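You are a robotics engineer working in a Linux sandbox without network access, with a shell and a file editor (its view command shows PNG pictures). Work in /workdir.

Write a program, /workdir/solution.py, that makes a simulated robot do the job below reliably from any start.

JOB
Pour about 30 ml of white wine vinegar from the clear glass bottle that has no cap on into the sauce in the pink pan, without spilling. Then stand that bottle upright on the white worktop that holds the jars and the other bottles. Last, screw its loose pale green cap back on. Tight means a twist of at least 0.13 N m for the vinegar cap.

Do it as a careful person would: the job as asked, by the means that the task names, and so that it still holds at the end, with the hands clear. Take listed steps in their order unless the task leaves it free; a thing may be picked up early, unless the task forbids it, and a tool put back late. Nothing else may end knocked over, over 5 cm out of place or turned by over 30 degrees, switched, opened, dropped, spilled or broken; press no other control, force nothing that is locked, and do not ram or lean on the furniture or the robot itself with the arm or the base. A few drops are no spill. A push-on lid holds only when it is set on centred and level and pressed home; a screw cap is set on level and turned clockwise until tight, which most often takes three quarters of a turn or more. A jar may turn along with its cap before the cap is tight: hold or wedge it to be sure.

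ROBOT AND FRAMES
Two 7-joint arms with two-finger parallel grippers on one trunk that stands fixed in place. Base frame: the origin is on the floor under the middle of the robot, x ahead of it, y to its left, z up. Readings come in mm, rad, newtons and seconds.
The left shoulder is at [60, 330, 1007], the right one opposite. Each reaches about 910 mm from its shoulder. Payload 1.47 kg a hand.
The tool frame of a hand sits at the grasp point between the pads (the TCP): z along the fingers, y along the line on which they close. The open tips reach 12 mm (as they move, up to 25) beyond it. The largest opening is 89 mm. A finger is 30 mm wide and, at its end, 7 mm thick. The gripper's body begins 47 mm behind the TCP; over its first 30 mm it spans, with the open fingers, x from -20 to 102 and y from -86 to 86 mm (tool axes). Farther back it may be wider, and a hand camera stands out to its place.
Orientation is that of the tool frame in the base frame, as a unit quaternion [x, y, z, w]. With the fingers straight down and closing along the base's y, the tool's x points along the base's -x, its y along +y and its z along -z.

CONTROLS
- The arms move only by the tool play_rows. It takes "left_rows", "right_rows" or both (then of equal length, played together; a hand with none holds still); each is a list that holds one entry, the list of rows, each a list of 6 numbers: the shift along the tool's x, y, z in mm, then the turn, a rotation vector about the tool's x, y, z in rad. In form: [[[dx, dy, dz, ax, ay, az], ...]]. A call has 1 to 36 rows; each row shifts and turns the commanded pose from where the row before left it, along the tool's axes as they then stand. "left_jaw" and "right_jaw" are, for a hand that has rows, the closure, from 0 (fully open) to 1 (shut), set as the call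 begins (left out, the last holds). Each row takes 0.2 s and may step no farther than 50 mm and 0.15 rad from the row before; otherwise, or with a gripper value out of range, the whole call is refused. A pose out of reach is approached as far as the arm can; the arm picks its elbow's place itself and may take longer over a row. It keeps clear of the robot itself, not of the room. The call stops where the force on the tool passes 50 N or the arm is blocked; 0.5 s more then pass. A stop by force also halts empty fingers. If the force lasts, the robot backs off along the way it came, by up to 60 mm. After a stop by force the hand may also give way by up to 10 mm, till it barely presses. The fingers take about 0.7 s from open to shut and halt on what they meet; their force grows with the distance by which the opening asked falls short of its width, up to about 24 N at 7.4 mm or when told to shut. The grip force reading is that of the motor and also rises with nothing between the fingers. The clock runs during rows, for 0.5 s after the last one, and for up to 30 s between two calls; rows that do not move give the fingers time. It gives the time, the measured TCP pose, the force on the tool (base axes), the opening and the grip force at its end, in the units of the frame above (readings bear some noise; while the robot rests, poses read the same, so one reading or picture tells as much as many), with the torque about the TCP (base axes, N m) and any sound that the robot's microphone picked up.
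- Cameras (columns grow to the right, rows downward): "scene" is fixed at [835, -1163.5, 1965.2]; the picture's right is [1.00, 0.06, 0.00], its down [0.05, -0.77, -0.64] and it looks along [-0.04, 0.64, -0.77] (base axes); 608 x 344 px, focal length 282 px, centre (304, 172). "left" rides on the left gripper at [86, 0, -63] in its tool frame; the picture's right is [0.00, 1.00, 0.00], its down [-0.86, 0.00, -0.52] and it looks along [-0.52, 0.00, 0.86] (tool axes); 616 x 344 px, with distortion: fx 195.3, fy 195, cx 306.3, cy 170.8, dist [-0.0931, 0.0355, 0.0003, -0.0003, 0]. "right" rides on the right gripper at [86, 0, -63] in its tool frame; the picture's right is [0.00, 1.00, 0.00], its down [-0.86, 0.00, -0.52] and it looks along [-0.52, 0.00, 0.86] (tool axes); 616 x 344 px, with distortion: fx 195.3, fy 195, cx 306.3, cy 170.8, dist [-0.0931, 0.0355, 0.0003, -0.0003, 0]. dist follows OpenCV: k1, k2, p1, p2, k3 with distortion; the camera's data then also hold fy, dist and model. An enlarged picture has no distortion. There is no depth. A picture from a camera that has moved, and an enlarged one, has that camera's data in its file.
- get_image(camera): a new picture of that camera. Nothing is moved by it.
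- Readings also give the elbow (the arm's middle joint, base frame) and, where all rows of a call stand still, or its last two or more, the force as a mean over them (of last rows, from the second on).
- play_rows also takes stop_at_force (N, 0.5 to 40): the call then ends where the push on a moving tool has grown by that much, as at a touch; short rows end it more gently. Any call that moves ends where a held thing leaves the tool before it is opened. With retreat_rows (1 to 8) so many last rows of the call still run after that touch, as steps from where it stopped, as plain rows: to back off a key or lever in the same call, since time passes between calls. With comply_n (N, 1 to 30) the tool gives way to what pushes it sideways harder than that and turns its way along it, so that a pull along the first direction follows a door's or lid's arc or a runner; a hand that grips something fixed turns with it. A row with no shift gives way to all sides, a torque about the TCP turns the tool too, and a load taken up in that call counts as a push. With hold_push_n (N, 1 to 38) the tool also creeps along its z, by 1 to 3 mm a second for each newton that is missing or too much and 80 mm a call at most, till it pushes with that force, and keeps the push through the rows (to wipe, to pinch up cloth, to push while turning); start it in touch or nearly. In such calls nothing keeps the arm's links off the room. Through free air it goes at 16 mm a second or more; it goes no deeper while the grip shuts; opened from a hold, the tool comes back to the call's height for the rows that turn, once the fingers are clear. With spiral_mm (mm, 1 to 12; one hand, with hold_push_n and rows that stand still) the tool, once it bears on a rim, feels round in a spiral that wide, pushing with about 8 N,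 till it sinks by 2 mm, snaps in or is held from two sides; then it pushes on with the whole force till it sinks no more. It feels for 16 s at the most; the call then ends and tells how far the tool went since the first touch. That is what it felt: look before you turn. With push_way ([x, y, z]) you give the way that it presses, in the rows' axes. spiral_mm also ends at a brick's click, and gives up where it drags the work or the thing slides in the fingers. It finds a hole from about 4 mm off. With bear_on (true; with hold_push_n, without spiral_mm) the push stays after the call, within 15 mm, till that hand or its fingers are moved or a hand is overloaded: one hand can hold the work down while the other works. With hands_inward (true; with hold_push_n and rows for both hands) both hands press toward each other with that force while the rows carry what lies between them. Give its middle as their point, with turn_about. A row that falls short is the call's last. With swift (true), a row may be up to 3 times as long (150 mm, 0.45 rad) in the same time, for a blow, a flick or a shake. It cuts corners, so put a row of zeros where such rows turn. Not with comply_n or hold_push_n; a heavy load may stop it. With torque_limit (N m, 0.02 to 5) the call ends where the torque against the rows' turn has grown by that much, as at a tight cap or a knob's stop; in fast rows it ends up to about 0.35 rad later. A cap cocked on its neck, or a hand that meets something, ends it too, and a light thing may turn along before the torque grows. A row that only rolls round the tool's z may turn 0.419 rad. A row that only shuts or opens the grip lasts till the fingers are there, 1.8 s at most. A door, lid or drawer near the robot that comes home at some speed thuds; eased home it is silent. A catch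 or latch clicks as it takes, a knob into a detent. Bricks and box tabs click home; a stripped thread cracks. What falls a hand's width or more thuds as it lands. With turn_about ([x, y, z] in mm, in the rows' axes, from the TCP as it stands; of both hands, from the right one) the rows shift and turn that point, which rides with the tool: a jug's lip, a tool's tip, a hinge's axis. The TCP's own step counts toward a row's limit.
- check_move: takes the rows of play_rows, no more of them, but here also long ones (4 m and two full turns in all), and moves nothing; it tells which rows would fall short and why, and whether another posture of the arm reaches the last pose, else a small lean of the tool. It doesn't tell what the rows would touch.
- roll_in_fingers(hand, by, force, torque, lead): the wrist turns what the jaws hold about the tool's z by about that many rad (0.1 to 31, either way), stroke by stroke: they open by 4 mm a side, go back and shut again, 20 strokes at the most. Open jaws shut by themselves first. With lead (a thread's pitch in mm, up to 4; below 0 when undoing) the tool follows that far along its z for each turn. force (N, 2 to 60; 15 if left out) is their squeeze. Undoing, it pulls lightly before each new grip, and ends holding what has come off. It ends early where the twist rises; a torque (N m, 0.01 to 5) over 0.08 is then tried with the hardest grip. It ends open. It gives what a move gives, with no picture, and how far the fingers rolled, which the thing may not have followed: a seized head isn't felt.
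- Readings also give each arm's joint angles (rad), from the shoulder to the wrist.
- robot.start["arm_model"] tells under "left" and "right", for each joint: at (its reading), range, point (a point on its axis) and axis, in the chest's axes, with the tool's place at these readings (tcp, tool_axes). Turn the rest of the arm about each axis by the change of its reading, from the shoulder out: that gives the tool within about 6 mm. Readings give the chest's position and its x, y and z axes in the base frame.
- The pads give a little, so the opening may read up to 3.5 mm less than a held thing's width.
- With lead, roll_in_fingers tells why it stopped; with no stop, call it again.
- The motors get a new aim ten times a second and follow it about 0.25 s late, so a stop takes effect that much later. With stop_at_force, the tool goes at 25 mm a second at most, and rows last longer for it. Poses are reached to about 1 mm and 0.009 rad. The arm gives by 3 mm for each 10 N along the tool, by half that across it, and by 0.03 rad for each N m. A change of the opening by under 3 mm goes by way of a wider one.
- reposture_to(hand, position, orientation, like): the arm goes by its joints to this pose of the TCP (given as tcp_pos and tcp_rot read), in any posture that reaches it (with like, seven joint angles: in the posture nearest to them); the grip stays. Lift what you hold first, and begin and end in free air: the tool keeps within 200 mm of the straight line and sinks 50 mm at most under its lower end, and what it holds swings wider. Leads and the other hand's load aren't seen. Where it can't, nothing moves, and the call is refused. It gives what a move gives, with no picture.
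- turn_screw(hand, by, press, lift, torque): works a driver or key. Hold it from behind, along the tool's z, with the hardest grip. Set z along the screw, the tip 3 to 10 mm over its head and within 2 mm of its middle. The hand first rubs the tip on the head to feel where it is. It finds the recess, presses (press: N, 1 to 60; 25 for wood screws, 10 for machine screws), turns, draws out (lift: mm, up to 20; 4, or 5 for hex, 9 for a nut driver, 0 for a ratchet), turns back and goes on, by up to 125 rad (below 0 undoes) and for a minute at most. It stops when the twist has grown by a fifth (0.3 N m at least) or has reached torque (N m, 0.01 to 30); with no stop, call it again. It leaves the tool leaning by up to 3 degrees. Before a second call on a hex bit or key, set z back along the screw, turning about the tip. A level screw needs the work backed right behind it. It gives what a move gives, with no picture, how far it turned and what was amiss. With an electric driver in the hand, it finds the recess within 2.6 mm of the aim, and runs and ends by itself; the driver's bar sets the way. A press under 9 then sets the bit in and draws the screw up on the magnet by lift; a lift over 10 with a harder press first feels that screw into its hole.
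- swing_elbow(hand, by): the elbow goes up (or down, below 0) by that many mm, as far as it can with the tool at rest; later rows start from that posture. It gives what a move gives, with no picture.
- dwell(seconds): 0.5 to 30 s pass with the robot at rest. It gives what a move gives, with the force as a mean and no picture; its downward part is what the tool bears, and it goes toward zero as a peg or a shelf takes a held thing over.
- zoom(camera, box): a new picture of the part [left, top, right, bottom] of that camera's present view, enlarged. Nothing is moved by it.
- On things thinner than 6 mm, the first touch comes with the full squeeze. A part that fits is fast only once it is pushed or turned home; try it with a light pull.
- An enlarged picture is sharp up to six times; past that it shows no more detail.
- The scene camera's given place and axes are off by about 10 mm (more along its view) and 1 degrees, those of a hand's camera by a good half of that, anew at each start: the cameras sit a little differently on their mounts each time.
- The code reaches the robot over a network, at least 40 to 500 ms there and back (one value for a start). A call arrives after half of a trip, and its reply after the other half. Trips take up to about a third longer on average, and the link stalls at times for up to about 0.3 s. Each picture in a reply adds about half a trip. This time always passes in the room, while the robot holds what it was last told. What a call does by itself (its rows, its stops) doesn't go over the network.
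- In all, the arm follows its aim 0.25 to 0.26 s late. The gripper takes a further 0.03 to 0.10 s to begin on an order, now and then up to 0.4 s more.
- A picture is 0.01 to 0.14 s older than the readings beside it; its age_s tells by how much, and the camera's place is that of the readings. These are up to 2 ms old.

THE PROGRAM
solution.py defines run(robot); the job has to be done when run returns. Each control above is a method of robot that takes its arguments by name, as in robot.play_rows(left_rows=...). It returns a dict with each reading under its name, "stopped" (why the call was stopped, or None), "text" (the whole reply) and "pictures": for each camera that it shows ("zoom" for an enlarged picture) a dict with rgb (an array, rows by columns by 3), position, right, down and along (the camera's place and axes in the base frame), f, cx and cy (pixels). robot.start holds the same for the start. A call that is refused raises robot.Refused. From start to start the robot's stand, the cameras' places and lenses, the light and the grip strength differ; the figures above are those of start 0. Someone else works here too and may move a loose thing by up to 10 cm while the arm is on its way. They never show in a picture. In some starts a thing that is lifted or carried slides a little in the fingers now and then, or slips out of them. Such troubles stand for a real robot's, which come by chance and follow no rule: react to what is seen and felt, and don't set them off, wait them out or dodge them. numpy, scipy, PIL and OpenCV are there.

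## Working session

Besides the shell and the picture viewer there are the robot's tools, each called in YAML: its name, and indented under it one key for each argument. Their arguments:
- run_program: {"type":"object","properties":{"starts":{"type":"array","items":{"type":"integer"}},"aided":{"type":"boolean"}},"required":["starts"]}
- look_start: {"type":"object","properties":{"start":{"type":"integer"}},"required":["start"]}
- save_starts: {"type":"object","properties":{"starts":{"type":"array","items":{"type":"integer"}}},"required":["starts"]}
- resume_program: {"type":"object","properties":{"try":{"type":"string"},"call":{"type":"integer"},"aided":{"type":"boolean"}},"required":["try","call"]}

Start 0 reads:
time_s: 0.0
left_tcp_pos: [271.0, 171.0, 1290.7]
left_tcp_rot: [0.0, 1.0, 0.0, 0.0]
left_force: [0.1, -0.1, -0.7]
left_ft_torque: [0.0, 0.0, 0.05]
left_finger_gap: 88.7
left_finger_force: 0.0
left_joint angles: [0.929, -0.415, -0.157, 1.443, -0.073, 2.107, -2.395]
left_elbow: [22.5, 392.3, 1297.2]
right_tcp_pos: [381.3, -89.5, 1193.1]
right_tcp_rot: [0.0, 1.0, 0.0, 0.0]
right_force: [0.9, 0.3, 0.3]
right_ft_torque: [-0.01, -0.04, -0.02]
right_finger_gap: 88.6
right_finger_force: 0.1
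right_joint angles: [0.661, -0.173, -0.016, 1.571, -0.003, 1.744, -2.496]
right_elbow: [61.5, -329.3, 1304.2]
chest position: [0.1, -0.0, 1007.1]
chest axes: [[1.0, -0.0002, 0.0], [0.0002, 1.0, 0.0], [0.0, 0.0, 1.0]]
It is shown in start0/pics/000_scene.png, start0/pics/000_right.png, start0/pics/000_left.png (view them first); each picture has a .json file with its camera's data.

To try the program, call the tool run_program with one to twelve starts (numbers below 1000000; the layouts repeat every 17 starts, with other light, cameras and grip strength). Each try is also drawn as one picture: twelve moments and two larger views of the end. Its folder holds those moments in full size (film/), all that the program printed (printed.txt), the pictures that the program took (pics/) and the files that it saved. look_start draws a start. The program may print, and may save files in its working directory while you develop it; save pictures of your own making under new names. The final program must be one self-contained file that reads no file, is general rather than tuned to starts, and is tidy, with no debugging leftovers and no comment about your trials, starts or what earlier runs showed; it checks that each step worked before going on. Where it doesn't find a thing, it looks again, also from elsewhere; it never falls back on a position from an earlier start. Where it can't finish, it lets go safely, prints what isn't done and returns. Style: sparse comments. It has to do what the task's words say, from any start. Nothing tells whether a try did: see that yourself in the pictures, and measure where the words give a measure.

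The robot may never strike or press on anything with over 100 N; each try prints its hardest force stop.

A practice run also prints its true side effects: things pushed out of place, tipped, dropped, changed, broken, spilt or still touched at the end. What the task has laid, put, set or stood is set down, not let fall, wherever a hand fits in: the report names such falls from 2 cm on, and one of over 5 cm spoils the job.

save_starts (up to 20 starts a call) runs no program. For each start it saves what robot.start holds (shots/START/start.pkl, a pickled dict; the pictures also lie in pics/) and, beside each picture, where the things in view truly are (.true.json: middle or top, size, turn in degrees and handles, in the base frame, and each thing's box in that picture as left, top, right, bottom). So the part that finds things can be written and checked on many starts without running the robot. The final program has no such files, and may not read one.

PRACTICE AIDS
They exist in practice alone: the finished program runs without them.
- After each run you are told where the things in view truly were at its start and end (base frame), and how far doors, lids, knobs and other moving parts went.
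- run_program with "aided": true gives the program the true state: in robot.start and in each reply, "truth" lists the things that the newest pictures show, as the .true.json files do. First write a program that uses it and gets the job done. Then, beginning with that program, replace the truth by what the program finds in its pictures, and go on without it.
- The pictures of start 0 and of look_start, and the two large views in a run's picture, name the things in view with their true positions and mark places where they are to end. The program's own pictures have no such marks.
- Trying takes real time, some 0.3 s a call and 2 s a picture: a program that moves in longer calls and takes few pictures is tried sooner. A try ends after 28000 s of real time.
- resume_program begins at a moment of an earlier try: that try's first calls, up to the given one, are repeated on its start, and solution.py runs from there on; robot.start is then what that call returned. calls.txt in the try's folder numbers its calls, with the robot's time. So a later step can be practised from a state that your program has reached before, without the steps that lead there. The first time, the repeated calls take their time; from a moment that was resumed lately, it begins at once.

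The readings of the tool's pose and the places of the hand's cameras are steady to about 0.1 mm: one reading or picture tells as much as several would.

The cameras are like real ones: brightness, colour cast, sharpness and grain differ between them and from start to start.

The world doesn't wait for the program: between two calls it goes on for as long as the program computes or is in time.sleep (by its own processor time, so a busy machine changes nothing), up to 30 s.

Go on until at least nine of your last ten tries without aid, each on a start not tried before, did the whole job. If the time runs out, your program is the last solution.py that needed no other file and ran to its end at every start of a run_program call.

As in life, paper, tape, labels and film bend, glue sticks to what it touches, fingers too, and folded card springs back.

```bash
cd /workdir; ls -laR . | head -50; cat start0/pics/*.json; nproc; free -g; python3 -c "import cv2, scipy, numpy; print(cv2.__version__, scipy.__version__, numpy.__version__)"; pip list 2>/dev/null
```

```text
.:
total 16
drwxr-xr-x  4 agent agent 4096 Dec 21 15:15 .
drwxr-xr-x 22 root  root  4096 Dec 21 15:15 ..
drwxr-xr-x  2 agent agent 4096 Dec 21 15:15 pics
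drwxr-xr-x  3 agent agent 4096 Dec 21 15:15 start0

./pics:
total 8
drwxr-xr-x 2 agent agent 4096 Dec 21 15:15 .
drwxr-xr-x 4 agent agent 4096 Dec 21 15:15 ..

./start0:
total 12
drwxr-xr-x 3 agent agent 4096 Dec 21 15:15 .
drwxr-xr-x 4 agent agent 4096 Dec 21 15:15 ..
drwxr-xr-x 2 agent agent 4096 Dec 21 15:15 pics

./start0/pics:
total 840
drwxr-xr-x 2 agent agent   4096 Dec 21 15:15 .
drwxr-xr-x 3 agent agent   4096 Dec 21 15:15 ..
-rw-r--r-- 1 agent agent    271 Jan  1  1970 000_left.json
-rw-r--r-- 1 agent agent 274543 Jan  1  1970 000_left.png
-rw-r--r-- 1 agent agent    273 Jan  1  1970 000_right.json
-rw-r--r-- 1 agent agent 265371 Jan  1  1970 000_right.png
-rw-r--r-- 1 agent agent    196 Jan  1  1970 000_scene.json
-rw-r--r-- 1 agent agent 294857 Jan  1  1970 000_scene.png
{"position": [184.5, 171.8, 1354.4], "right": [-0.0008, 1.0, 0.0001], "down": [0.8564, 0.0007, 0.5163], "along": [0.5163, 0.0005, -0.8564], "f": 195.3, "cx": 306.3, "cy": 170.8, "fy": 195.0, "dist": [-0.0931, 0.0355, 0.0003, -0.0003, 0], "model": "radial", "age_s": 0.02}{"position": [295.3, -89.5, 1256.7], "right": [-0.0007, 1.0, -0.0001], "down": [0.8565, 0.0006, 0.5162], "along": [0.5162, 0.0003, -0.8565], "f": 195.3, "cx": 306.3, "cy": 170.8, "fy": 195.0, "dist": [-0.0931, 0.0355, 0.0003, -0.0003, 0], "model": "radial", "age_s": 0.033}{"position": [835.0, -1163.5, 1965.2], "right": [0.998, 0.0628, 0.0], "down": [0.0483, -0.7682, -0.6384], "along": [-0.0401, 0.6371, -0.7697], "f": 281.9, "cx": 304.0, "cy": 172.0, "age_s": 0.067}2
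               total        used        free      shared  buff/cache   available
Mem:               3           0           3           0           0           3
Swap:              0           0           0
4.12.0 1.16.1 2.3.5
```

View /workdir/start0/pics/000_scene.png

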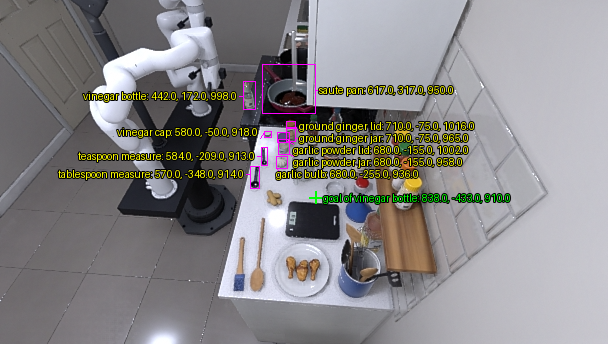

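View /workdir/start0/pics/000_right.png

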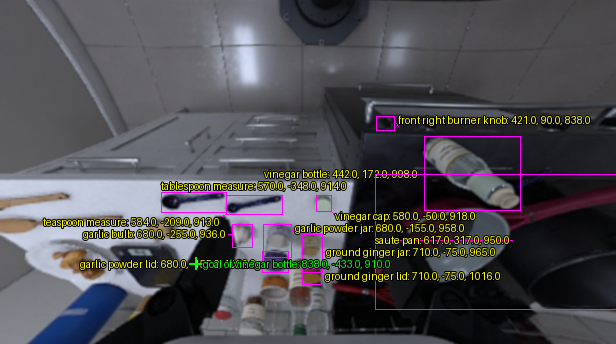

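View /workdir/start0/pics/000_left.png

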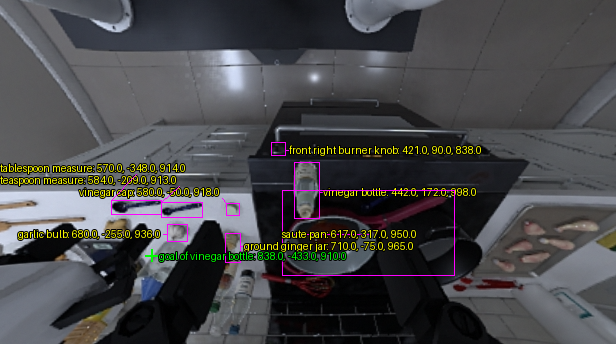

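save_starts:
  starts: [0,1,2,3,4,5,6,7,8,9,10,11,12,13,14,15,16]

```text
shots/0: start.pkl, pics/000_scene.true.json, pics/000_right.true.json, pics/000_left.true.json
shots/1: start.pkl, pics/000_scene.true.json, pics/000_right.true.json, pics/000_left.true.json
shots/2: start.pkl, pics/000_scene.true.json, pics/000_right.true.json, pics/000_left.true.json
shots/3: start.pkl, pics/000_scene.true.json, pics/000_right.true.json, pics/000_left.true.json
shots/4: start.pkl, pics/000_scene.true.json, pics/000_right.true.json, pics/000_left.true.json
shots/5: start.pkl, pics/000_scene.true.json, pics/000_right.true.json, pics/000_left.true.json
shots/6: start.pkl, pics/000_scene.true.json, pics/000_right.true.json, pics/000_left.true.json
shots/7: start.pkl, pics/000_scene.true.json, pics/000_right.true.json, pics/000_left.true.json
shots/8: start.pkl, pics/000_scene.true.json, pics/000_right.true.json, pics/000_left.true.json
shots/9: start.pkl, pics/000_scene.true.json, pics/000_right.true.json, pics/000_left.true.json
shots/10: start.pkl, pics/000_scene.true.json, pics/000_right.true.json, pics/000_left.true.json
shots/11: start.pkl, pics/000_scene.true.json, pics/000_right.true.json, pics/000_left.true.json
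shots/12: start.pkl, pics/000_scene.true.json, pics/000_right.true.json, pics/000_left.true.json
shots/13: start.pkl, pics/000_scene.true.json, pics/000_right.true.json, pics/000_left.true.json
shots/14: start.pkl, pics/000_scene.true.json, pics/000_right.true.json, pics/000_left.true.json
shots/15: start.pkl, pics/000_scene.true.json, pics/000_right.true.json, pics/000_left.true.json
shots/16: start.pkl, pics/000_scene.true.json, pics/000_right.true.json, pics/000_left.true.json
```

```bash
cd /workdir; ls -R shots/0; cat shots/0/pics/000_scene.true.json; echo; cat shots/0/pics/000_left.true.json; python3 -c "
import pickle
s=pickle.load(open('shots/0/start.pkl','rb'))
for k,v in s.items():
    if k=='pictures':
        for c,p in v.items():
            print(c,{a:(b if a!='rgb' else b.shape) for a,b in p.items()})
    else: print(k,repr(v))
"
```

```text
shots/0:
pics
start.pkl

shots/0/pics:
000_left.json
000_left.png
000_left.true.json
000_right.json
000_right.png
000_right.true.json
000_scene.json
000_scene.png
000_scene.true.json
{"time_s": 0.0, "things": [{"name": "vinegar bottle", "centre": [442.0, 172.0, 998.0], "size": [53.0, 53.0, 166.0], "yaw": -59.0, "tilt": 0, "foot_top_z": [915.0, 1081.0], "box": [243, 81, 255, 109]}, {"name": "saute pan", "centre": [617.0, 317.0, 950.0], "size": [291.0, 542.0, 71.0], "yaw": -139.0, "tilt": 0, "foot_top_z": [915.0, 986.0], "box": [262, 64, 315, 113]}, {"name": "second worktop", "top": [838.0, -433.0, 910.0], "size": [892.0, 596.0], "yaw": -90.0}, {"name": "vinegar cap", "centre": [580.0, -50.0, 918.0], "size": [36.0, 36.0, 16.0], "yaw": -90.0, "tilt": 0, "foot_top_z": [910.0, 926.0], "box": [264, 131, 271, 137]}, {"name": "garlic powder lid", "centre": [680.0, -155.0, 1002.0], "size": [54.0, 53.0, 15.0], "yaw": -102.0, "tilt":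 0, "foot_top_z": [994.0, 1009.0], "box": [277, 132, 289, 142]}, {"name": "teaspoon measure", "centre": [584.0, -209.0, 913.0], "size": [133.0, 30.0, 15.0], "yaw": -78.0, "tilt": 5, "foot_top_z": [899.0, 927.0], "box": [261, 147, 267, 165]}, {"name": "ground ginger lid", "centre": [710.0, -75.0, 1016.0], "size": [43.0, 43.0, 15.0], "yaw": -82.0, "tilt": 0, "foot_top_z": [1008.0, 1023.0], "box": [286, 121, 295, 128]}, {"name": "garlic powder jar", "centre": [680.0, -155.0, 958.0], "size": [56.0, 56.0, 96.0], "yaw": -102.0, "tilt": 0, "foot_top_z": [910.0, 1006.0], "box": [278, 139, 289, 154]}, {"name": "front right burner knob", "centre": [421.0, 90.0, 838.0], "handles": [[413.0, 90.0, 838.0]], "moves": "turns", "axis": [1.0, 0.0, 0.0], "pivot": [437.0, 90.0, 838.0], "now": 0.0, "shut_open": [0.0, 160.0]}, {"name": "ground ginger jar", "centre": [710.0, -75.0, 965.0], "size": [45.0, 45.0, 110.0], "yaw": -82.0, "tilt": 0, "foot_top_z": [910.0, 1020.0], "box": [286, 127, 295, 141]}, {"name": "garlic bulb", "centre": [680.0, -255.0, 936.0], "size": [56.0, 56.0, 51.0], "yaw": -90.0, "tilt": 0, "foot_top_z": [910.0, 961.0], "box": [276, 156, 287, 168]}, {"name": "tablespoon measure", "centre": [570.0, -348.0, 914.0], "size": [145.0, 42.0, 21.0], "yaw": -85.0, "tilt": 8, "foot_top_z": [893.0, 935.0], "box": [250, 166, 259, 188]}]}
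{"time_s": 0.0, "things": [{"name": "vinegar bottle", "centre": [442.0, 172.0, 998.0], "size": [53.0, 53.0, 166.0], "yaw": -59.0, "tilt": 0, "foot_top_z": [915.0, 1081.0], "box": [294, 162, 319, 218]}, {"name": "saute pan", "centre": [617.0, 317.0, 950.0], "size": [291.0, 542.0, 71.0], "yaw": -139.0, "tilt": 0, "foot_top_z": [915.0, 986.0], "box": [282, 190, 454, 275]}, {"name": "second worktop", "top": [838.0, -433.0, 910.0], "size": [892.0, 596.0], "yaw": -90.0}, {"name": "vinegar cap", "centre": [580.0, -50.0, 918.0], "size": [36.0, 36.0, 16.0], "yaw": -90.0, "tilt": 0, "foot_top_z": [910.0, 926.0], "box": [226, 203, 239, 215]}, {"name": "garlic powder lid", "centre": [680.0, -155.0, 1002.0], "size": [54.0, 53.0, 15.0], "yaw": -102.0, "tilt": 0, "foot_top_z": [994.0, 1009.0]}, {"name": "teaspoon measure", "centre": [584.0, -209.0, 913.0], "size": [133.0, 30.0, 15.0], "yaw": -78.0, "tilt": 5, "foot_top_z": [899.0, 927.0], "box": [161, 202, 202, 217]}, {"name": "ground ginger lid", "centre": [710.0, -75.0, 1016.0], "size": [43.0, 43.0, 15.0], "yaw": -82.0, "tilt": 0, "foot_top_z": [1008.0, 1023.0]}, {"name": "garlic powder jar", "centre": [680.0, -155.0, 958.0], "size": [56.0, 56.0, 96.0], "yaw": -102.0, "tilt": 0, "foot_top_z": [910.0, 1006.0]}, {"name": "front right burner knob", "centre": [421.0, 90.0, 838.0], "handles": [[413.0, 90.0, 838.0]], "moves": "turns", "axis": [1.0, 0.0, 0.0], "pivot": [437.0, 90.0, 838.0], "now": 0.0, "shut_open": [0.0, 160.0], "box": [271, 142, 285, 155]}, {"name": "ground ginger jar", "centre": [710.0, -75.0, 965.0], "size": [45.0, 45.0, 110.0], "yaw": -82.0, "tilt": 0, "foot_top_z": [910.0, 1020.0], "box": [225, 233, 240, 262]}, {"name": "garlic bulb", "centre": [680.0, -255.0, 936.0], "size": [56.0, 56.0, 51.0], "yaw": -90.0, "tilt": 0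, "foot_top_z": [910.0, 961.0], "box": [167, 224, 187, 241]}, {"name": "tablespoon measure", "centre": [570.0, -348.0, 914.0], "size": [145.0, 42.0, 21.0], "yaw": -85.0, "tilt": 8, "foot_top_z": [893.0, 935.0], "box": [111, 200, 161, 214]}]}stopped None
text 'time_s: 0.0\nleft_tcp_pos: [271.0, 171.0, 1290.7]\nleft_tcp_rot: [0.0, 1.0, 0.0, 0.0]\nleft_force: [0.1, -0.1, -0.7]\nleft_ft_torque: [0.0, 0.0, 0.05]\nleft_finger_gap: 88.7\nleft_finger_force: 0.0\nleft_joint angles: [0.929, -0.415, -0.157, 1.443, -0.073, 2.107, -2.395]\nleft_elbow: [22.5, 392.3, 1297.2]\nright_tcp_pos: [381.3, -89.5, 1193.1]\nright_tcp_rot: [0.0, 1.0, 0.0, 0.0]\nright_force: [0.9, 0.3, 0.3]\nright_ft_torque: [-0.01, -0.04, -0.02]\nright_finger_gap: 88.6\nright_finger_force: 0.1\nright_joint angles: [0.661, -0.173, -0.016, 1.571, -0.003, 1.744, -2.496]\nright_elbow: [61.5, -329.3, 1304.2]\nchest position: [0.1, -0.0, 1007.1]\nchest axes: [[1.0, -0.0002, 0.0], [0.0002, 1.0, 0.0], [0.0, 0.0, 1.0]]'
time_s 0.0
left_tcp_pos [271.0, 171.0, 1290.7]
left_tcp_rot [0.0, 1.0, 0.0, 0.0]
left_force [0.1, -0.1, -0.7]
left_ft_torque [0.0, 0.0, 0.05]
left_finger_gap 88.7
left_finger_force 0.0
left_joint angles [0.929, -0.415, -0.157, 1.443, -0.073, 2.107, -2.395]
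left_elbow [22.5, 392.3, 1297.2]
right_tcp_pos [381.3, -89.5, 1193.1]
right_tcp_rot [0.0, 1.0, 0.0, 0.0]
right_force [0.9, 0.3, 0.3]
right_ft_torque [-0.01, -0.04, -0.02]
right_finger_gap 88.6
right_finger_force 0.1
right_joint angles [0.661, -0.173, -0.016, 1.571, -0.003, 1.744, -2.496]
right_elbow [61.5, -329.3, 1304.2]
chest position [0.1, -0.0, 1007.1]
chest axes [[1.0, -0.0002, 0.0], [0.0002, 1.0, 0.0], [0.0, 0.0, 1.0]]
scene {'position': array([  835. , -1163.5,  1965.2]), 'right': array([0.998 , 0.0628, 0.    ]), 'down': array([ 0.0483, -0.7682, -0.6384]), 'along': array([-0.0401,  0.6371, -0.7697]), 'f': 281.9, 'cx': 304.0, 'cy': 172.0, 'age_s': 0.067, 'rgb': (344, 608, 3)}
right {'position': array([ 295.3,  -89.5, 1256.7]), 'right': array([-7.e-04,  1.e+00, -1.e-04]), 'down': array([8.565e-01, 6.000e-04, 5.162e-01]), 'along': array([ 5.162e-01,  3.000e-04, -8.565e-01]), 'f': 195.3, 'cx': 306.3, 'cy': 170.8, 'fy': 195.0, 'dist': array([-0.0931,  0.0355,  0.0003, -0.0003,  0.    ]), 'model': 'radial', 'age_s': 0.033, 'rgb': (344, 616, 3)}
left {'position': array([ 184.5,  171.8, 1354.4]), 'right': array([-8.e-04,  1.e+00,  1.e-04]), 'down': array([8.564e-01, 7.000e-04, 5.163e-01]), 'along': array([ 5.163e-01,  5.000e-04, -8.564e-01]), 'f': 195.3, 'cx': 306.3, 'cy': 170.8, 'fy': 195.0, 'dist': array([-0.0931,  0.0355,  0.0003, -0.0003,  0.    ]), 'model': 'radial', 'age_s': 0.02, 'rgb': (344, 616, 3)}
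arm_model {'left': {'at': [0.92886, -0.41539, -0.1576, 1.44391, -0.07383, 2.10714, -2.39529], 'range': [[-3.05433, 3.05433], [-2.02458, 2.05949], [-3.05433, 3.05433], [-0.05236, 3.15905], [-3.05433, 3.05433], [-1.65806, 3.10669], [-3.05433, 3.05433]], 'point': [[60.0, 330.0, 0.0], [60.0, 330.0, 0.0], [-10.8, 424.7, 268.1], [24.2, 391.6, 289.0], [215.1, 222.7, 530.5], [215.1, 222.7, 530.5], [270.9, 171.1, 433.5]], 'axis': [[0.0, 0.0, -1.0], [0.801, 0.5987, 0.0], [0.2416, -0.3233, -0.915], [0.7051, 0.7063, -0.0633], [-0.6307, 0.5839, -0.5112], [0.6793, 0.7339, 0.0], [-0.0002, 0.0001, 1.0]], 'slides': [False, False, False, False, False, False, False], 'tcp': [270.9, 171.1, 283.7], 'tool_axes': [[-1.0, 0.0005, -0.0002], [0.0005, 1.0, -0.0001], [0.0002, -0.0001, -1.0]]}, 'right': {'at': [0.66218, -0.17331, -0.01641, 1.57149, -0.00297, 1.74323, -2.496], 'range': [[-3.05433, 3.05433], [-2.02458, 2.05949], [-3.05433, 3.05433], [-0.05236, 3.15905], [-3.05433, 3.05433], [-1.65806, 3.10669], [-3.05433, 3.05433]], 'point': [[60.0, -330.0, 0.0], [60.0, -330.0, 0.0], [20.2, -361.1, 288.6], [61.5, -329.9, 297.7], [320.5, -135.1, 432.8], [320.5, -135.1, 432.8], [381.2, -89.4, 335.8]], 'axis': [[0.0, 0.0, 1.0], [-0.6148, 0.7887, 0.0], [-0.136, -0.106, 0.985], [-0.602, 0.7985, 0.0028], [0.7869, 0.5927, 0.1717], [-0.6016, 0.7988, -0.0001], [0.0001, -0.0001, -1.0]], 'slides': [False, False, False, False, False, False, False], 'tcp': [381.2, -89.4, 186.0], 'tool_axes': [[-1.0, 0.0002, -0.0001], [0.0002, 1.0, -0.0001], [0.0001, -0.0001, -1.0]]}}
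```

```bash
cd /workdir; python3 -c "
import pickle,json
for i in range(17):
    s=pickle.load(open(f'shots/{i}/start.pkl','rb'))
    T={}
    for c in ['scene','left','right']:
        for t in json.load(open(f'shots/{i}/pics/000_{c}.true.json'))['things']:
            T[t['name']]=t
    print(i,s['left_tcp_pos'],s['right_tcp_pos'],s['left_tcp_rot'],s['right_tcp_rot'],s['chest position'],s['pictures']['scene']['position'],s['pictures']['scene']['f'],s['pictures']['left']['f'])
    for n in ['vinegar bottle','saute pan','vinegar cap','second worktop']:
        t=T.get(n)
        if t: print('    ',n,t.get('centre',t.get('top')),t['size'],t['yaw'])
    print('    ',[n for n in T])
"
python3 -c "
import cv2,numpy as np
ims=[cv2.imread(f'/workdir/shots/{i}/pics/000_scene.png') for i in range(17)]
print([i.shape for i in ims])
for k in range(3):
    sub=ims[k*6:k*6+6]
    while len(sub)<6: sub.append(np.zeros_like(ims[0]))
    sub=[cv2.resize(s,(912,516),interpolation=cv2.INTER_CUBIC) for s in sub]
    cv2.imwrite(f'/workdir/pics/m{k}.png',np.vstack([np.hstack(sub[j:j+2]) for j in (0,2,4)]))
"
```

```text
0 [271.0, 171.0, 1290.7] [381.3, -89.5, 1193.1] [0.0, 1.0, 0.0, 0.0] [0.0, 1.0, 0.0, 0.0] [0.1, -0.0, 1007.1] [  835.  -1163.5  1965.2] 281.9 195.3
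     vinegar bottle [442.0, 172.0, 998.0] [53.0, 53.0, 166.0] -59.0
     saute pan [617.0, 317.0, 950.0] [291.0, 542.0, 71.0] -139.0
     vinegar cap [580.0, -50.0, 918.0] [36.0, 36.0, 16.0] -90.0
     second worktop [838.0, -433.0, 910.0] [892.0, 596.0] -90.0
     ['vinegar bottle', 'saute pan', 'second worktop', 'vinegar cap', 'garlic powder lid', 'teaspoon measure', 'ground ginger lid', 'garlic powder jar', 'front right burner knob', 'ground ginger jar', 'garlic bulb', 'tablespoon measure']
1 [323.8, 220.1, 1270.4] [388.9, -43.8, 1192.9] [0.0, 1.0, 0.0, 0.0] [0.0, 1.0, 0.0, 0.0] [-0.1, 0.0, 1006.9] [  106.8 -1108.7  1867.3] 433.6 195.3
     vinegar bottle [392.0, 172.0, 998.0] [53.0, 53.0, 166.0] -59.0
     saute pan [567.0, 318.0, 950.0] [291.0, 542.0, 71.0] -139.0
     vinegar cap [530.0, -50.0, 918.0] [36.0, 36.0, 16.0] -90.0
     second worktop [788.0, -433.0, 910.0] [892.0, 596.0] -90.0
     ['vinegar bottle', 'saute pan', 'second worktop', 'vinegar cap', 'ground ginger lid', 'garlic powder lid', 'garlic powder jar', 'teaspoon measure', 'ground ginger jar', 'front right burner knob', 'maple syrup cap', 'garlic bulb', 'measuring spoon', 'rear right burner knob', 'tablespoon measure', 'maple syrup bottle']
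2 [333.7, 205.1, 1279.3] [364.5, -143.3, 1193.0] [0.0, 1.0, 0.0, 0.0] [0.0, 1.0, 0.0, 0.0] [-0.1, 0.0, 1006.9] [  590.7 -1259.3  1921.5] 353.1 195.3
     vinegar bottle [442.0, 122.0, 998.0] [53.0, 53.0, 166.0] -59.0
     saute pan [617.0, 267.0, 950.0] [291.0, 542.0, 71.0] -139.0
     vinegar cap [580.0, -100.0, 918.0] [36.0, 36.0, 16.0] -90.0
     second worktop [838.0, -483.0, 910.0] [892.0, 596.0] -90.0
     ['vinegar bottle', 'saute pan', 'second worktop', 'vinegar cap', 'garlic powder lid', 'teaspoon measure', 'ground ginger lid', 'garlic powder jar', 'front right burner knob', 'ground ginger jar', 'measuring spoon', 'tablespoon measure', 'garlic bulb']
3 [329.3, 211.7, 1226.8] [308.3, -86.7, 1244.0] [0.0, 1.0, 0.0, 0.0] [0.0, 1.0, 0.0, 0.0] [-0.1, 0.1, 1006.9] [  278.2 -1197.2  1842.1] 466.9 195.3
     vinegar bottle [442.0, 172.0, 998.0] [53.0, 53.0, 166.0] -59.0
     saute pan [617.0, 318.0, 950.0] [291.0, 542.0, 71.0] -139.0
     vinegar cap [580.0, -50.0, 918.0] [36.0, 36.0, 16.0] -90.0
     second worktop [838.0, -433.0, 910.0] [892.0, 596.0] -90.0
     ['vinegar bottle', 'saute pan', 'second worktop', 'rear right burner knob', 'measuring spoon', 'front right burner knob', 'vinegar cap', 'garlic powder lid', 'teaspoon measure']
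4 [301.0, 250.3, 1220.3] [378.0, -102.7, 1226.7] [0.0, 1.0, 0.0, 0.0] [0.0, 1.0, 0.0, 0.0] [-0.0, 0.0, 1007.0] [  811.5 -1178.9  1939.9] 281.9 195.3
     vinegar bottle [392.0, 172.0, 998.0] [53.0, 53.0, 166.0] -59.0
     saute pan [567.0, 317.0, 950.0] [291.0, 542.0, 71.0] -139.0
     vinegar cap [530.0, -50.0, 918.0] [36.0, 36.0, 16.0] -90.0
     second worktop [788.0, -433.0, 910.0] [892.0, 596.0] -90.0
     ['vinegar bottle', 'saute pan', 'second worktop', 'garlic powder lid', 'vinegar cap', 'ground ginger lid', 'teaspoon measure', 'measuring spoon', 'garlic powder jar', 'ground ginger jar', 'rear right burner knob', 'garlic bulb', 'maple syrup cap', 'front right burner knob', 'tablespoon measure', 'chilli paste']
5 [359.3, 155.9, 1245.0] [297.6, -118.3, 1296.7] [0.0, 1.0, 0.0, 0.0] [0.0, 1.0, 0.0, 0.0] [-0.0, 0.1, 1007.1] [ 661.2 1312.  1923.3] 472.6 195.3
     vinegar bottle [442.0, 122.0, 998.0] [53.0, 53.0, 166.0] -59.0
     saute pan [617.0, 267.0, 950.0] [291.0, 542.0, 71.0] -139.0
     second worktop [838.0, -483.0, 910.0] [892.0, 596.0] -90.0
     ['vinegar bottle', 'saute pan', 'second worktop', 'measuring spoon', 'rear right burner knob', 'front right burner knob']
6 [327.8, 214.2, 1254.6] [318.4, -36.4, 1235.7] [0.0, 1.0, 0.0, 0.0] [0.0, 1.0, 0.0, 0.0] [-0.0, 0.1, 1006.9] [ 188.8 -918.5 2100.6] 445.5 195.3
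     vinegar bottle [442.0, 172.0, 998.0] [53.0, 53.0, 166.0] -59.0
     saute pan [617.0, 317.0, 950.0] [291.0, 542.0, 71.0] -139.0
     vinegar cap [580.0, -50.0, 918.0] [36.0, 36.0, 16.0] -90.0
     second worktop [838.0, -433.0, 910.0] [892.0, 596.0] -90.0
     ['vinegar bottle', 'saute pan', 'second worktop', 'vinegar cap', 'measuring spoon', 'rear right burner knob', 'front right burner knob', 'garlic powder lid', 'ground ginger lid']
7 [339.8, 194.9, 1235.1] [385.5, -68.3, 1219.3] [0.0, 1.0, 0.0, 0.0] [0.0, 1.0, 0.0, 0.0] [-0.1, -0.0, 1006.9] [  596.5 -1140.1  2008.9] 324.9 195.3
     vinegar bottle [392.0, 172.0, 998.0] [53.0, 53.0, 166.0] -59.0
     saute pan [567.0, 317.0, 950.0] [291.0, 542.0, 71.0] -139.0
     vinegar cap [530.0, -50.0, 918.0] [36.0, 36.0, 16.0] -90.0
     second worktop [788.0, -433.0, 910.0] [892.0, 596.0] -90.0
     ['vinegar bottle', 'saute pan', 'second worktop', 'vinegar cap', 'garlic powder lid', 'ground ginger lid', 'teaspoon measure', 'garlic powder jar', 'ground ginger jar', 'measuring spoon', 'rear right burner knob', 'maple syrup cap', 'front right burner knob', 'garlic bulb', 'chilli paste', 'tablespoon measure']
8 [286.5, 143.4, 1281.2] [379.7, -95.6, 1224.0] [0.0, 1.0, 0.0, 0.0] [0.0, 1.0, 0.0, 0.0] [0.0, -0.1, 1006.9] [  728.  -1267.2  1911.5] 300.4 195.3
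     vinegar bottle [442.0, 122.0, 998.0] [53.0, 53.0, 166.0] -59.0
     saute pan [617.0, 267.0, 950.0] [291.0, 542.0, 71.0] -139.0
     vinegar cap [580.0, -100.0, 918.0] [36.0, 36.0, 16.0] -90.0
     second worktop [838.0, -483.0, 910.0] [892.0, 596.0] -90.0
     ['vinegar bottle', 'saute pan', 'second worktop', 'vinegar cap', 'garlic powder lid', 'ground ginger lid', 'teaspoon measure', 'front right burner knob', 'garlic powder jar', 'ground ginger jar']
9 [257.1, 191.0, 1296.7] [383.3, -78.6, 1193.0] [0.0, 1.0, 0.0, 0.0] [0.0, 1.0, 0.0, 0.0] [0.0, 0.1, 1007.1] [  730.7 -1152.3  1992.7] 302.5 195.3
     vinegar bottle [442.0, 172.0, 998.0] [53.0, 53.0, 166.0] -59.0
     saute pan [617.0, 317.0, 950.0] [291.0, 542.0, 71.0] -139.0
     vinegar cap [580.0, -50.0, 918.0] [36.0, 36.0, 16.0] -90.0
     second worktop [838.0, -433.0, 910.0] [892.0, 596.0] -90.0
     ['vinegar bottle', 'saute pan', 'second worktop', 'vinegar cap', 'garlic powder lid', 'ground ginger lid', 'teaspoon measure', 'garlic powder jar', 'front right burner knob', 'ground ginger jar', 'garlic bulb', 'tablespoon measure', 'rear right burner knob']
10 [301.6, 249.9, 1226.0] [381.6, -87.8, 1193.1] [0.0, 1.0, 0.0, 0.0] [0.0, 1.0, 0.0, 0.0] [0.0, 0.0, 1007.1] [  791.9 -1140.3  1991.2] 278.5 195.3
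     vinegar bottle [392.0, 172.0, 998.0] [53.0, 53.0, 166.0] -59.0
     saute pan [567.0, 317.0, 950.0] [291.0, 542.0, 71.0] -139.0
     vinegar cap [530.0, -50.0, 918.0] [36.0, 36.0, 16.0] -90.0
     second worktop [788.0, -433.0, 910.0] [892.0, 596.0] -90.0
     ['vinegar bottle', 'saute pan', 'second worktop', 'vinegar cap', 'garlic powder lid', 'ground ginger lid', 'teaspoon measure', 'garlic powder jar', 'ground ginger jar', 'measuring spoon', 'front right burner knob', 'rear right burner knob', 'garlic bulb', 'maple syrup cap', 'tablespoon measure', 'maple syrup bottle']
11 [292.7, 130.5, 1267.7] [313.6, -65.8, 1255.5] [0.0, 1.0, -0.001, 0.001] [0.001, 1.0, 0.001, 0.0] [-0.1, 0.0, 1007.0] [  358.5 -1217.4  1921.3] 406.0 195.3
     vinegar bottle [442.0, 122.0, 998.0] [53.0, 53.0, 166.0] -59.0
     saute pan [617.0, 268.0, 950.0] [291.0, 542.0, 71.0] -139.0
     vinegar cap [580.0, -100.0, 918.0] [36.0, 36.0, 16.0] -90.0
     second worktop [838.0, -483.0, 910.0] [892.0, 596.0] -90.0
     ['vinegar bottle', 'saute pan', 'second worktop', 'vinegar cap', 'front right burner knob', 'rear right burner knob']
12 [321.7, 223.5, 1273.1] [364.7, -142.3, 1217.3] [0.0, 1.0, 0.0, 0.0] [0.0, 1.0, 0.0, 0.0] [-0.0, 0.0, 1007.1] [  597.4 -1032.9  2159.6] 342.1 195.3
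     vinegar bottle [442.0, 122.0, 998.0] [53.0, 53.0, 166.0] -59.0
     saute pan [617.0, 267.0, 950.0] [291.0, 542.0, 71.0] -139.0
     vinegar cap [580.0, -100.0, 918.0] [36.0, 36.0, 16.0] -90.0
     second worktop [838.0, -483.0, 910.0] [892.0, 596.0] -90.0
     ['vinegar bottle', 'saute pan', 'second worktop', 'vinegar cap', 'garlic powder lid', 'teaspoon measure', 'ground ginger lid', 'garlic powder jar', 'front right burner knob', 'measuring spoon', 'ground ginger jar']
13 [354.6, 165.7, 1222.2] [375.9, -110.1, 1232.6] [0.0, 1.0, 0.0, 0.0] [0.0, 1.0, 0.0, 0.0] [0.0, -0.0, 1006.9] [  -21.8 -1095.8  1828.8] 472.6 195.3
     vinegar bottle [442.0, 122.0, 998.0] [53.0, 53.0, 166.0] -59.0
     saute pan [617.0, 267.0, 950.0] [291.0, 542.0, 71.0] -139.0
     vinegar cap [580.0, -100.0, 918.0] [36.0, 36.0, 16.0] -90.0
     second worktop [838.0, -483.0, 910.0] [892.0, 596.0] -90.0
     ['vinegar bottle', 'saute pan', 'second worktop', 'vinegar cap', 'measuring spoon', 'rear right burner knob', 'garlic powder lid', 'ground ginger lid', 'front right burner knob', 'teaspoon measure', 'garlic powder jar', 'ground ginger jar', 'chilli paste']
14 [338.1, 197.5, 1256.1] [301.0, -109.7, 1256.5] [0.0, 1.0, 0.0, 0.0] [0.0, 1.0, 0.0, 0.0] [0.2, -0.1, 1007.1] [  914.5 -1168.7  1999. ] 264.3 195.3
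     vinegar bottle [442.0, 122.0, 998.0] [53.0, 53.0, 166.0] -59.0
     saute pan [617.0, 267.0, 950.0] [291.0, 542.0, 71.0] -139.0
     vinegar cap [580.0, -100.0, 918.0] [36.0, 36.0, 16.0] -90.0
     second worktop [838.0, -483.0, 910.0] [892.0, 596.0] -90.0
     ['vinegar bottle', 'saute pan', 'second worktop', 'measuring spoon', 'rear right burner knob', 'vinegar cap']
15 [354.9, 165.6, 1221.5] [382.8, -83.0, 1192.7] [0.0, 1.0, 0.0, 0.0] [0.0, 1.0, 0.0, 0.0] [-0.0, 0.2, 1006.9] [  553.1 -1259.7  1916.3] 341.9 195.3
     vinegar bottle [442.0, 122.0, 998.0] [53.0, 53.0, 166.0] -59.0
     saute pan [617.0, 267.0, 950.0] [291.0, 542.0, 71.0] -139.0
     vinegar cap [580.0, -100.0, 918.0] [36.0, 36.0, 16.0] -90.0
     second worktop [838.0, -483.0, 910.0] [892.0, 596.0] -90.0
     ['vinegar bottle', 'saute pan', 'second worktop', 'vinegar cap', 'garlic powder lid', 'ground ginger lid', 'front right burner knob', 'measuring spoon', 'rear right burner knob', 'teaspoon measure', 'garlic powder jar', 'ground ginger jar', 'chilli paste']
16 [355.6, 163.8, 1249.4] [308.1, -87.4, 1287.7] [0.0, 1.0, 0.0, 0.0] [0.001, 1.0, 0.0, 0.0] [0.0, 0.1, 1007.1] [  734.1 -1212.4  1981.3] 297.0 195.3
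     vinegar bottle [442.0, 122.0, 998.0] [53.0, 53.0, 166.0] -59.0
     saute pan [617.0, 267.0, 950.0] [291.0, 542.0, 71.0] -139.0
     second worktop [838.0, -483.0, 910.0] [892.0, 596.0] -90.0
     ['vinegar bottle', 'saute pan', 'second worktop', 'measuring spoon', 'rear right burner knob', 'front right burner knob']
[(344, 608, 3), (344, 608, 3), (344, 608, 3), (344, 608, 3), (344, 608, 3), (344, 608, 3), (344, 608, 3), (344, 608, 3), (344, 608, 3), (344, 608, 3), (344, 608, 3), (344, 608, 3), (344, 608, 3), (344, 608, 3), (344, 608, 3), (344, 608, 3), (344, 608, 3)]
```

View /workdir/pics/m0.png

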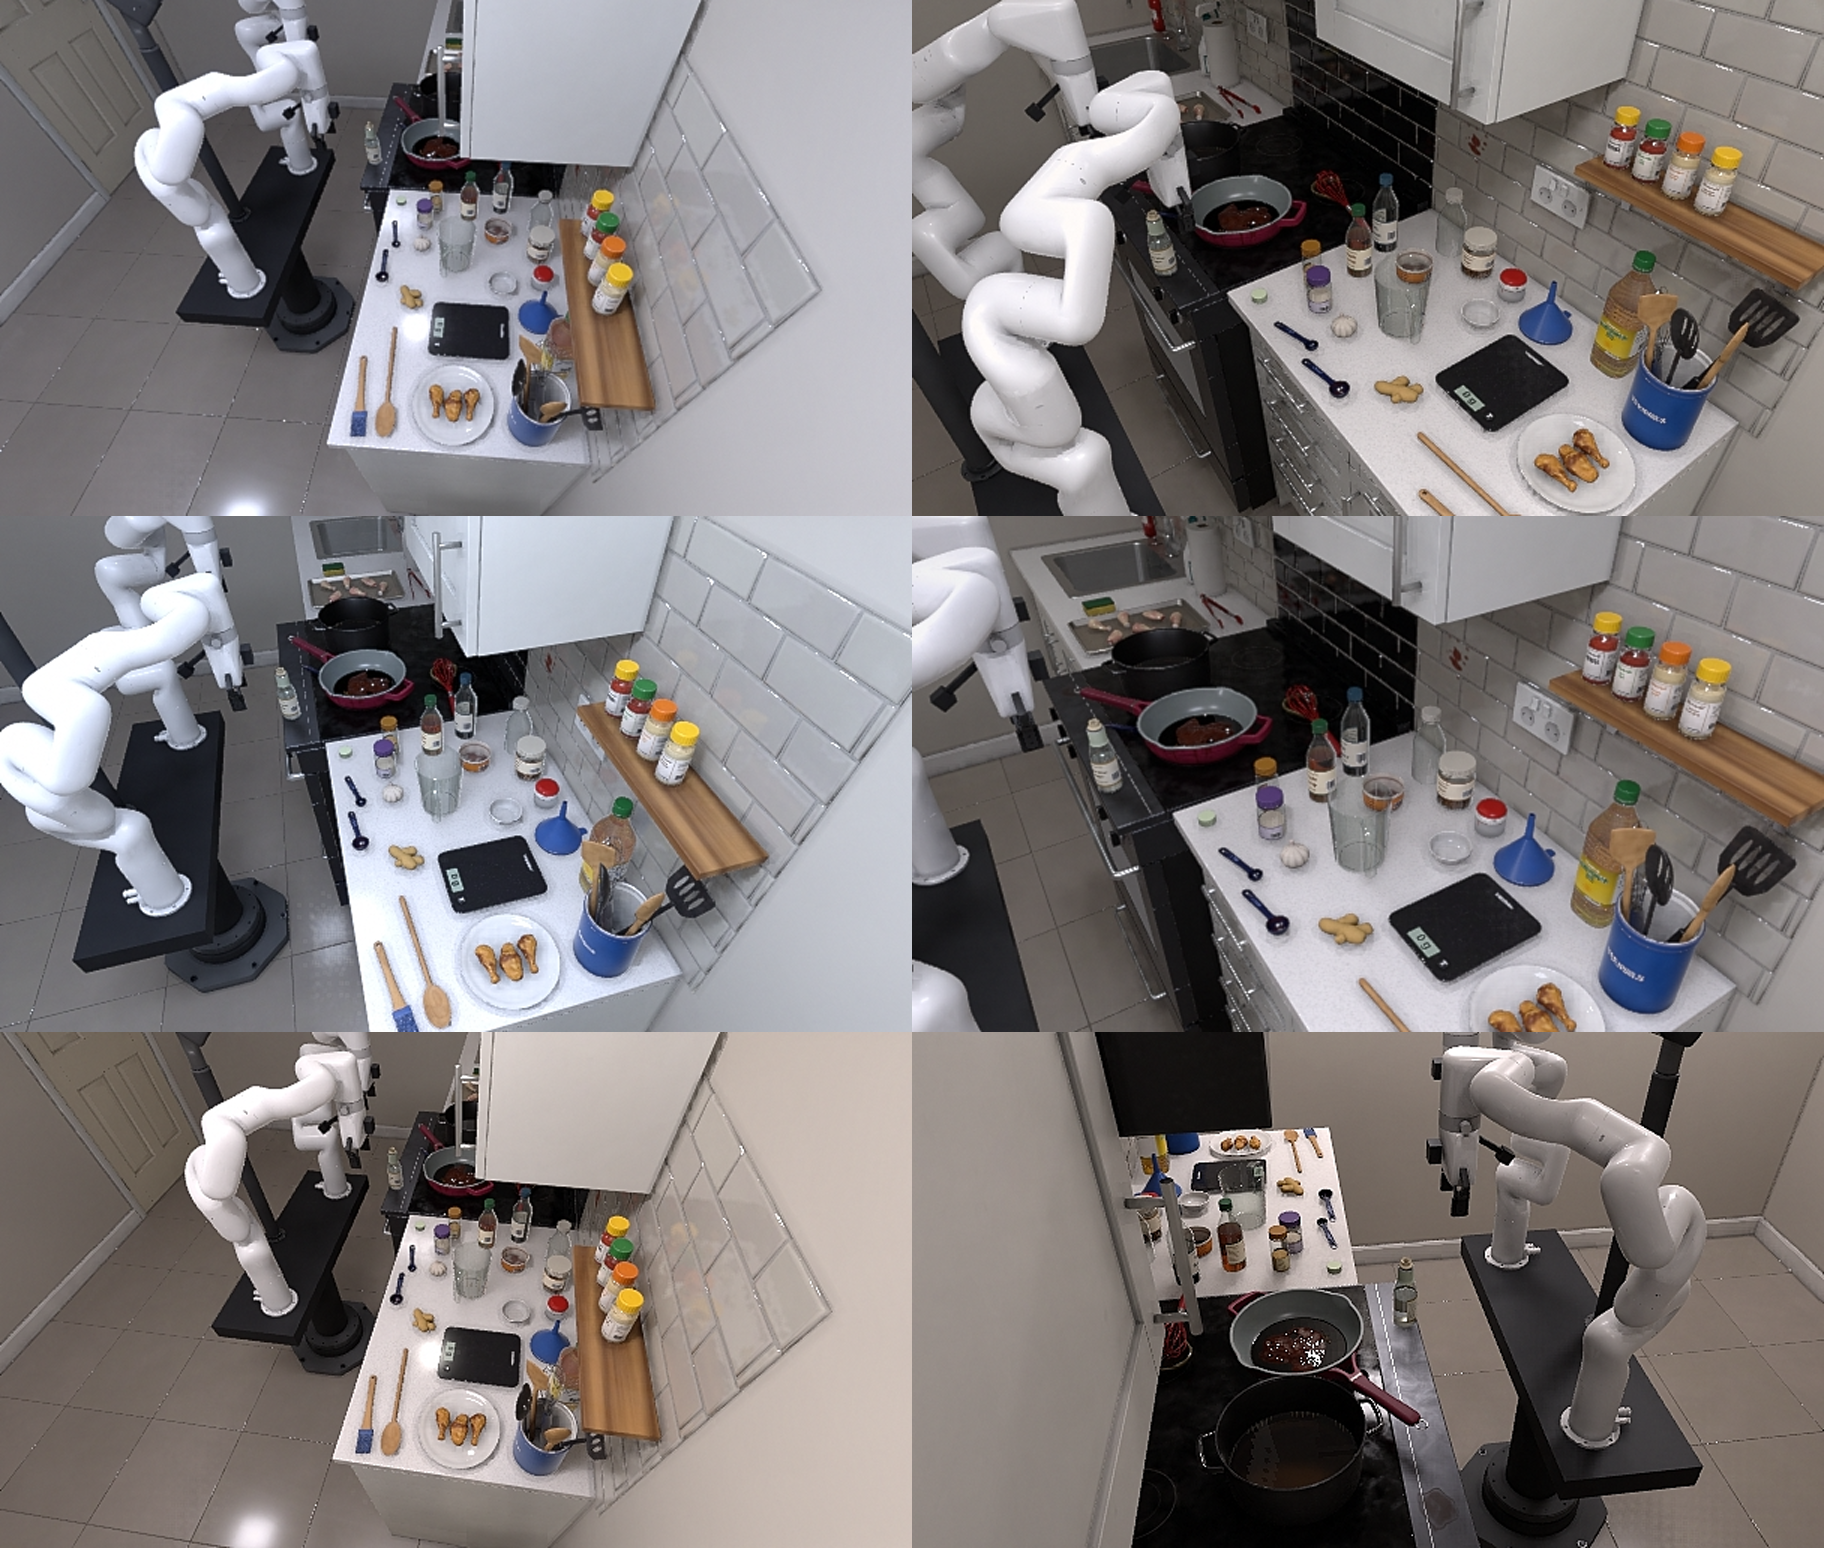

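View /workdir/pics/m1.png

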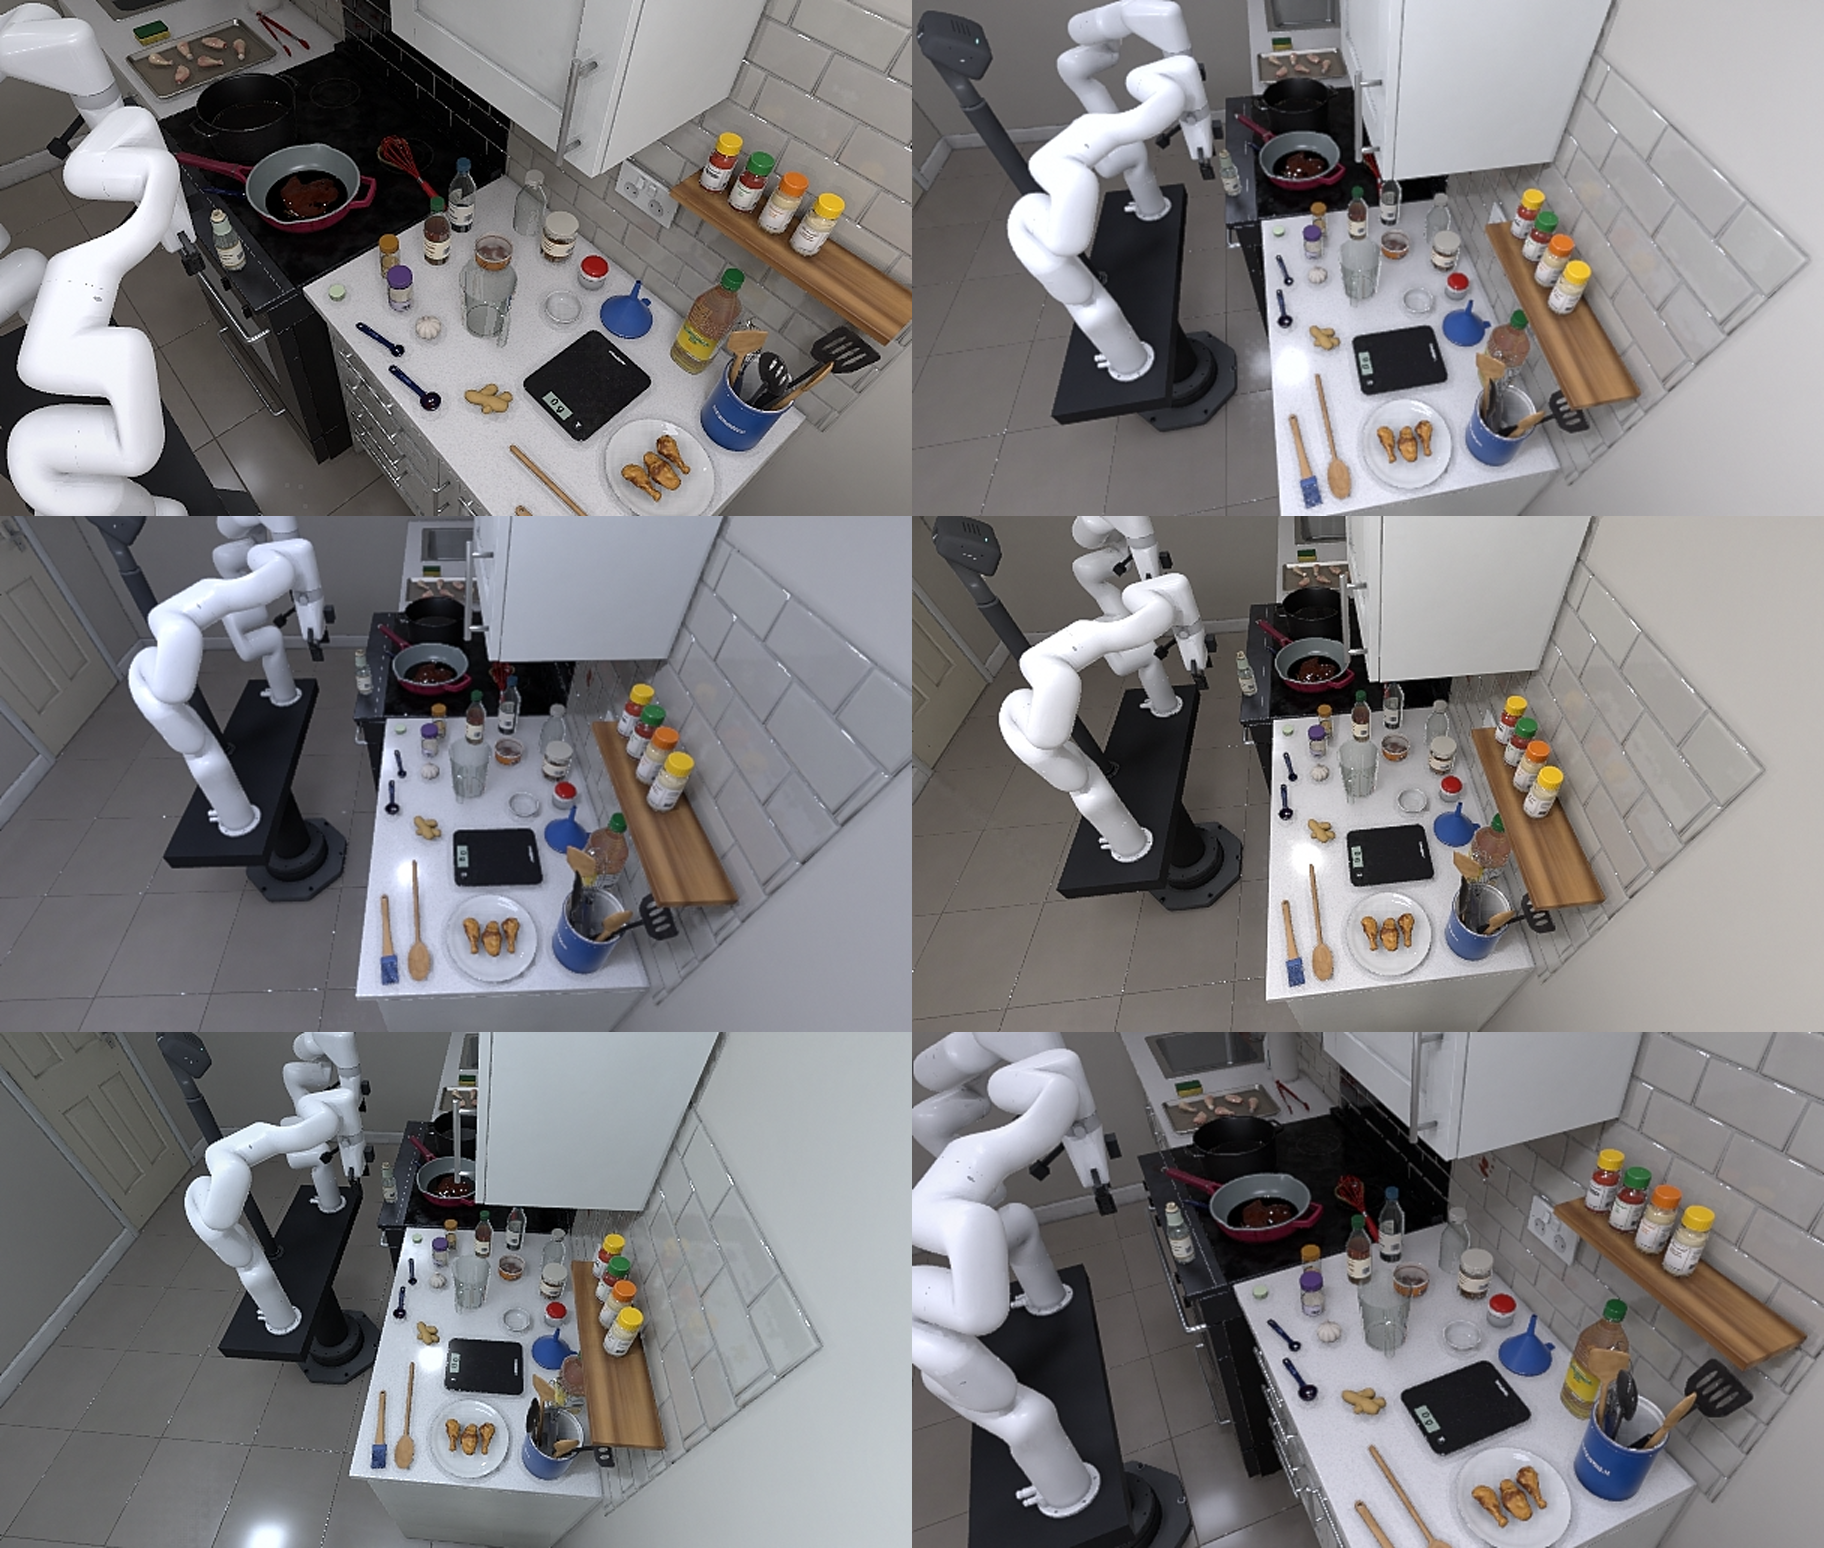

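```bash
cd /workdir; python3 -c "
import cv2,numpy as np
ims=[cv2.imread(f'/workdir/shots/{i}/pics/000_{c}.png') for i in (1,3,5) for c in ('right','left')]
sub=[cv2.resize(s,(924,516),interpolation=cv2.INTER_CUBIC) for s in ims]
cv2.imwrite(f'/workdir/pics/h0.png',np.vstack([np.hstack(sub[j:j+2]) for j in (0,2,4)]))
"
```

```text
(no output)
```

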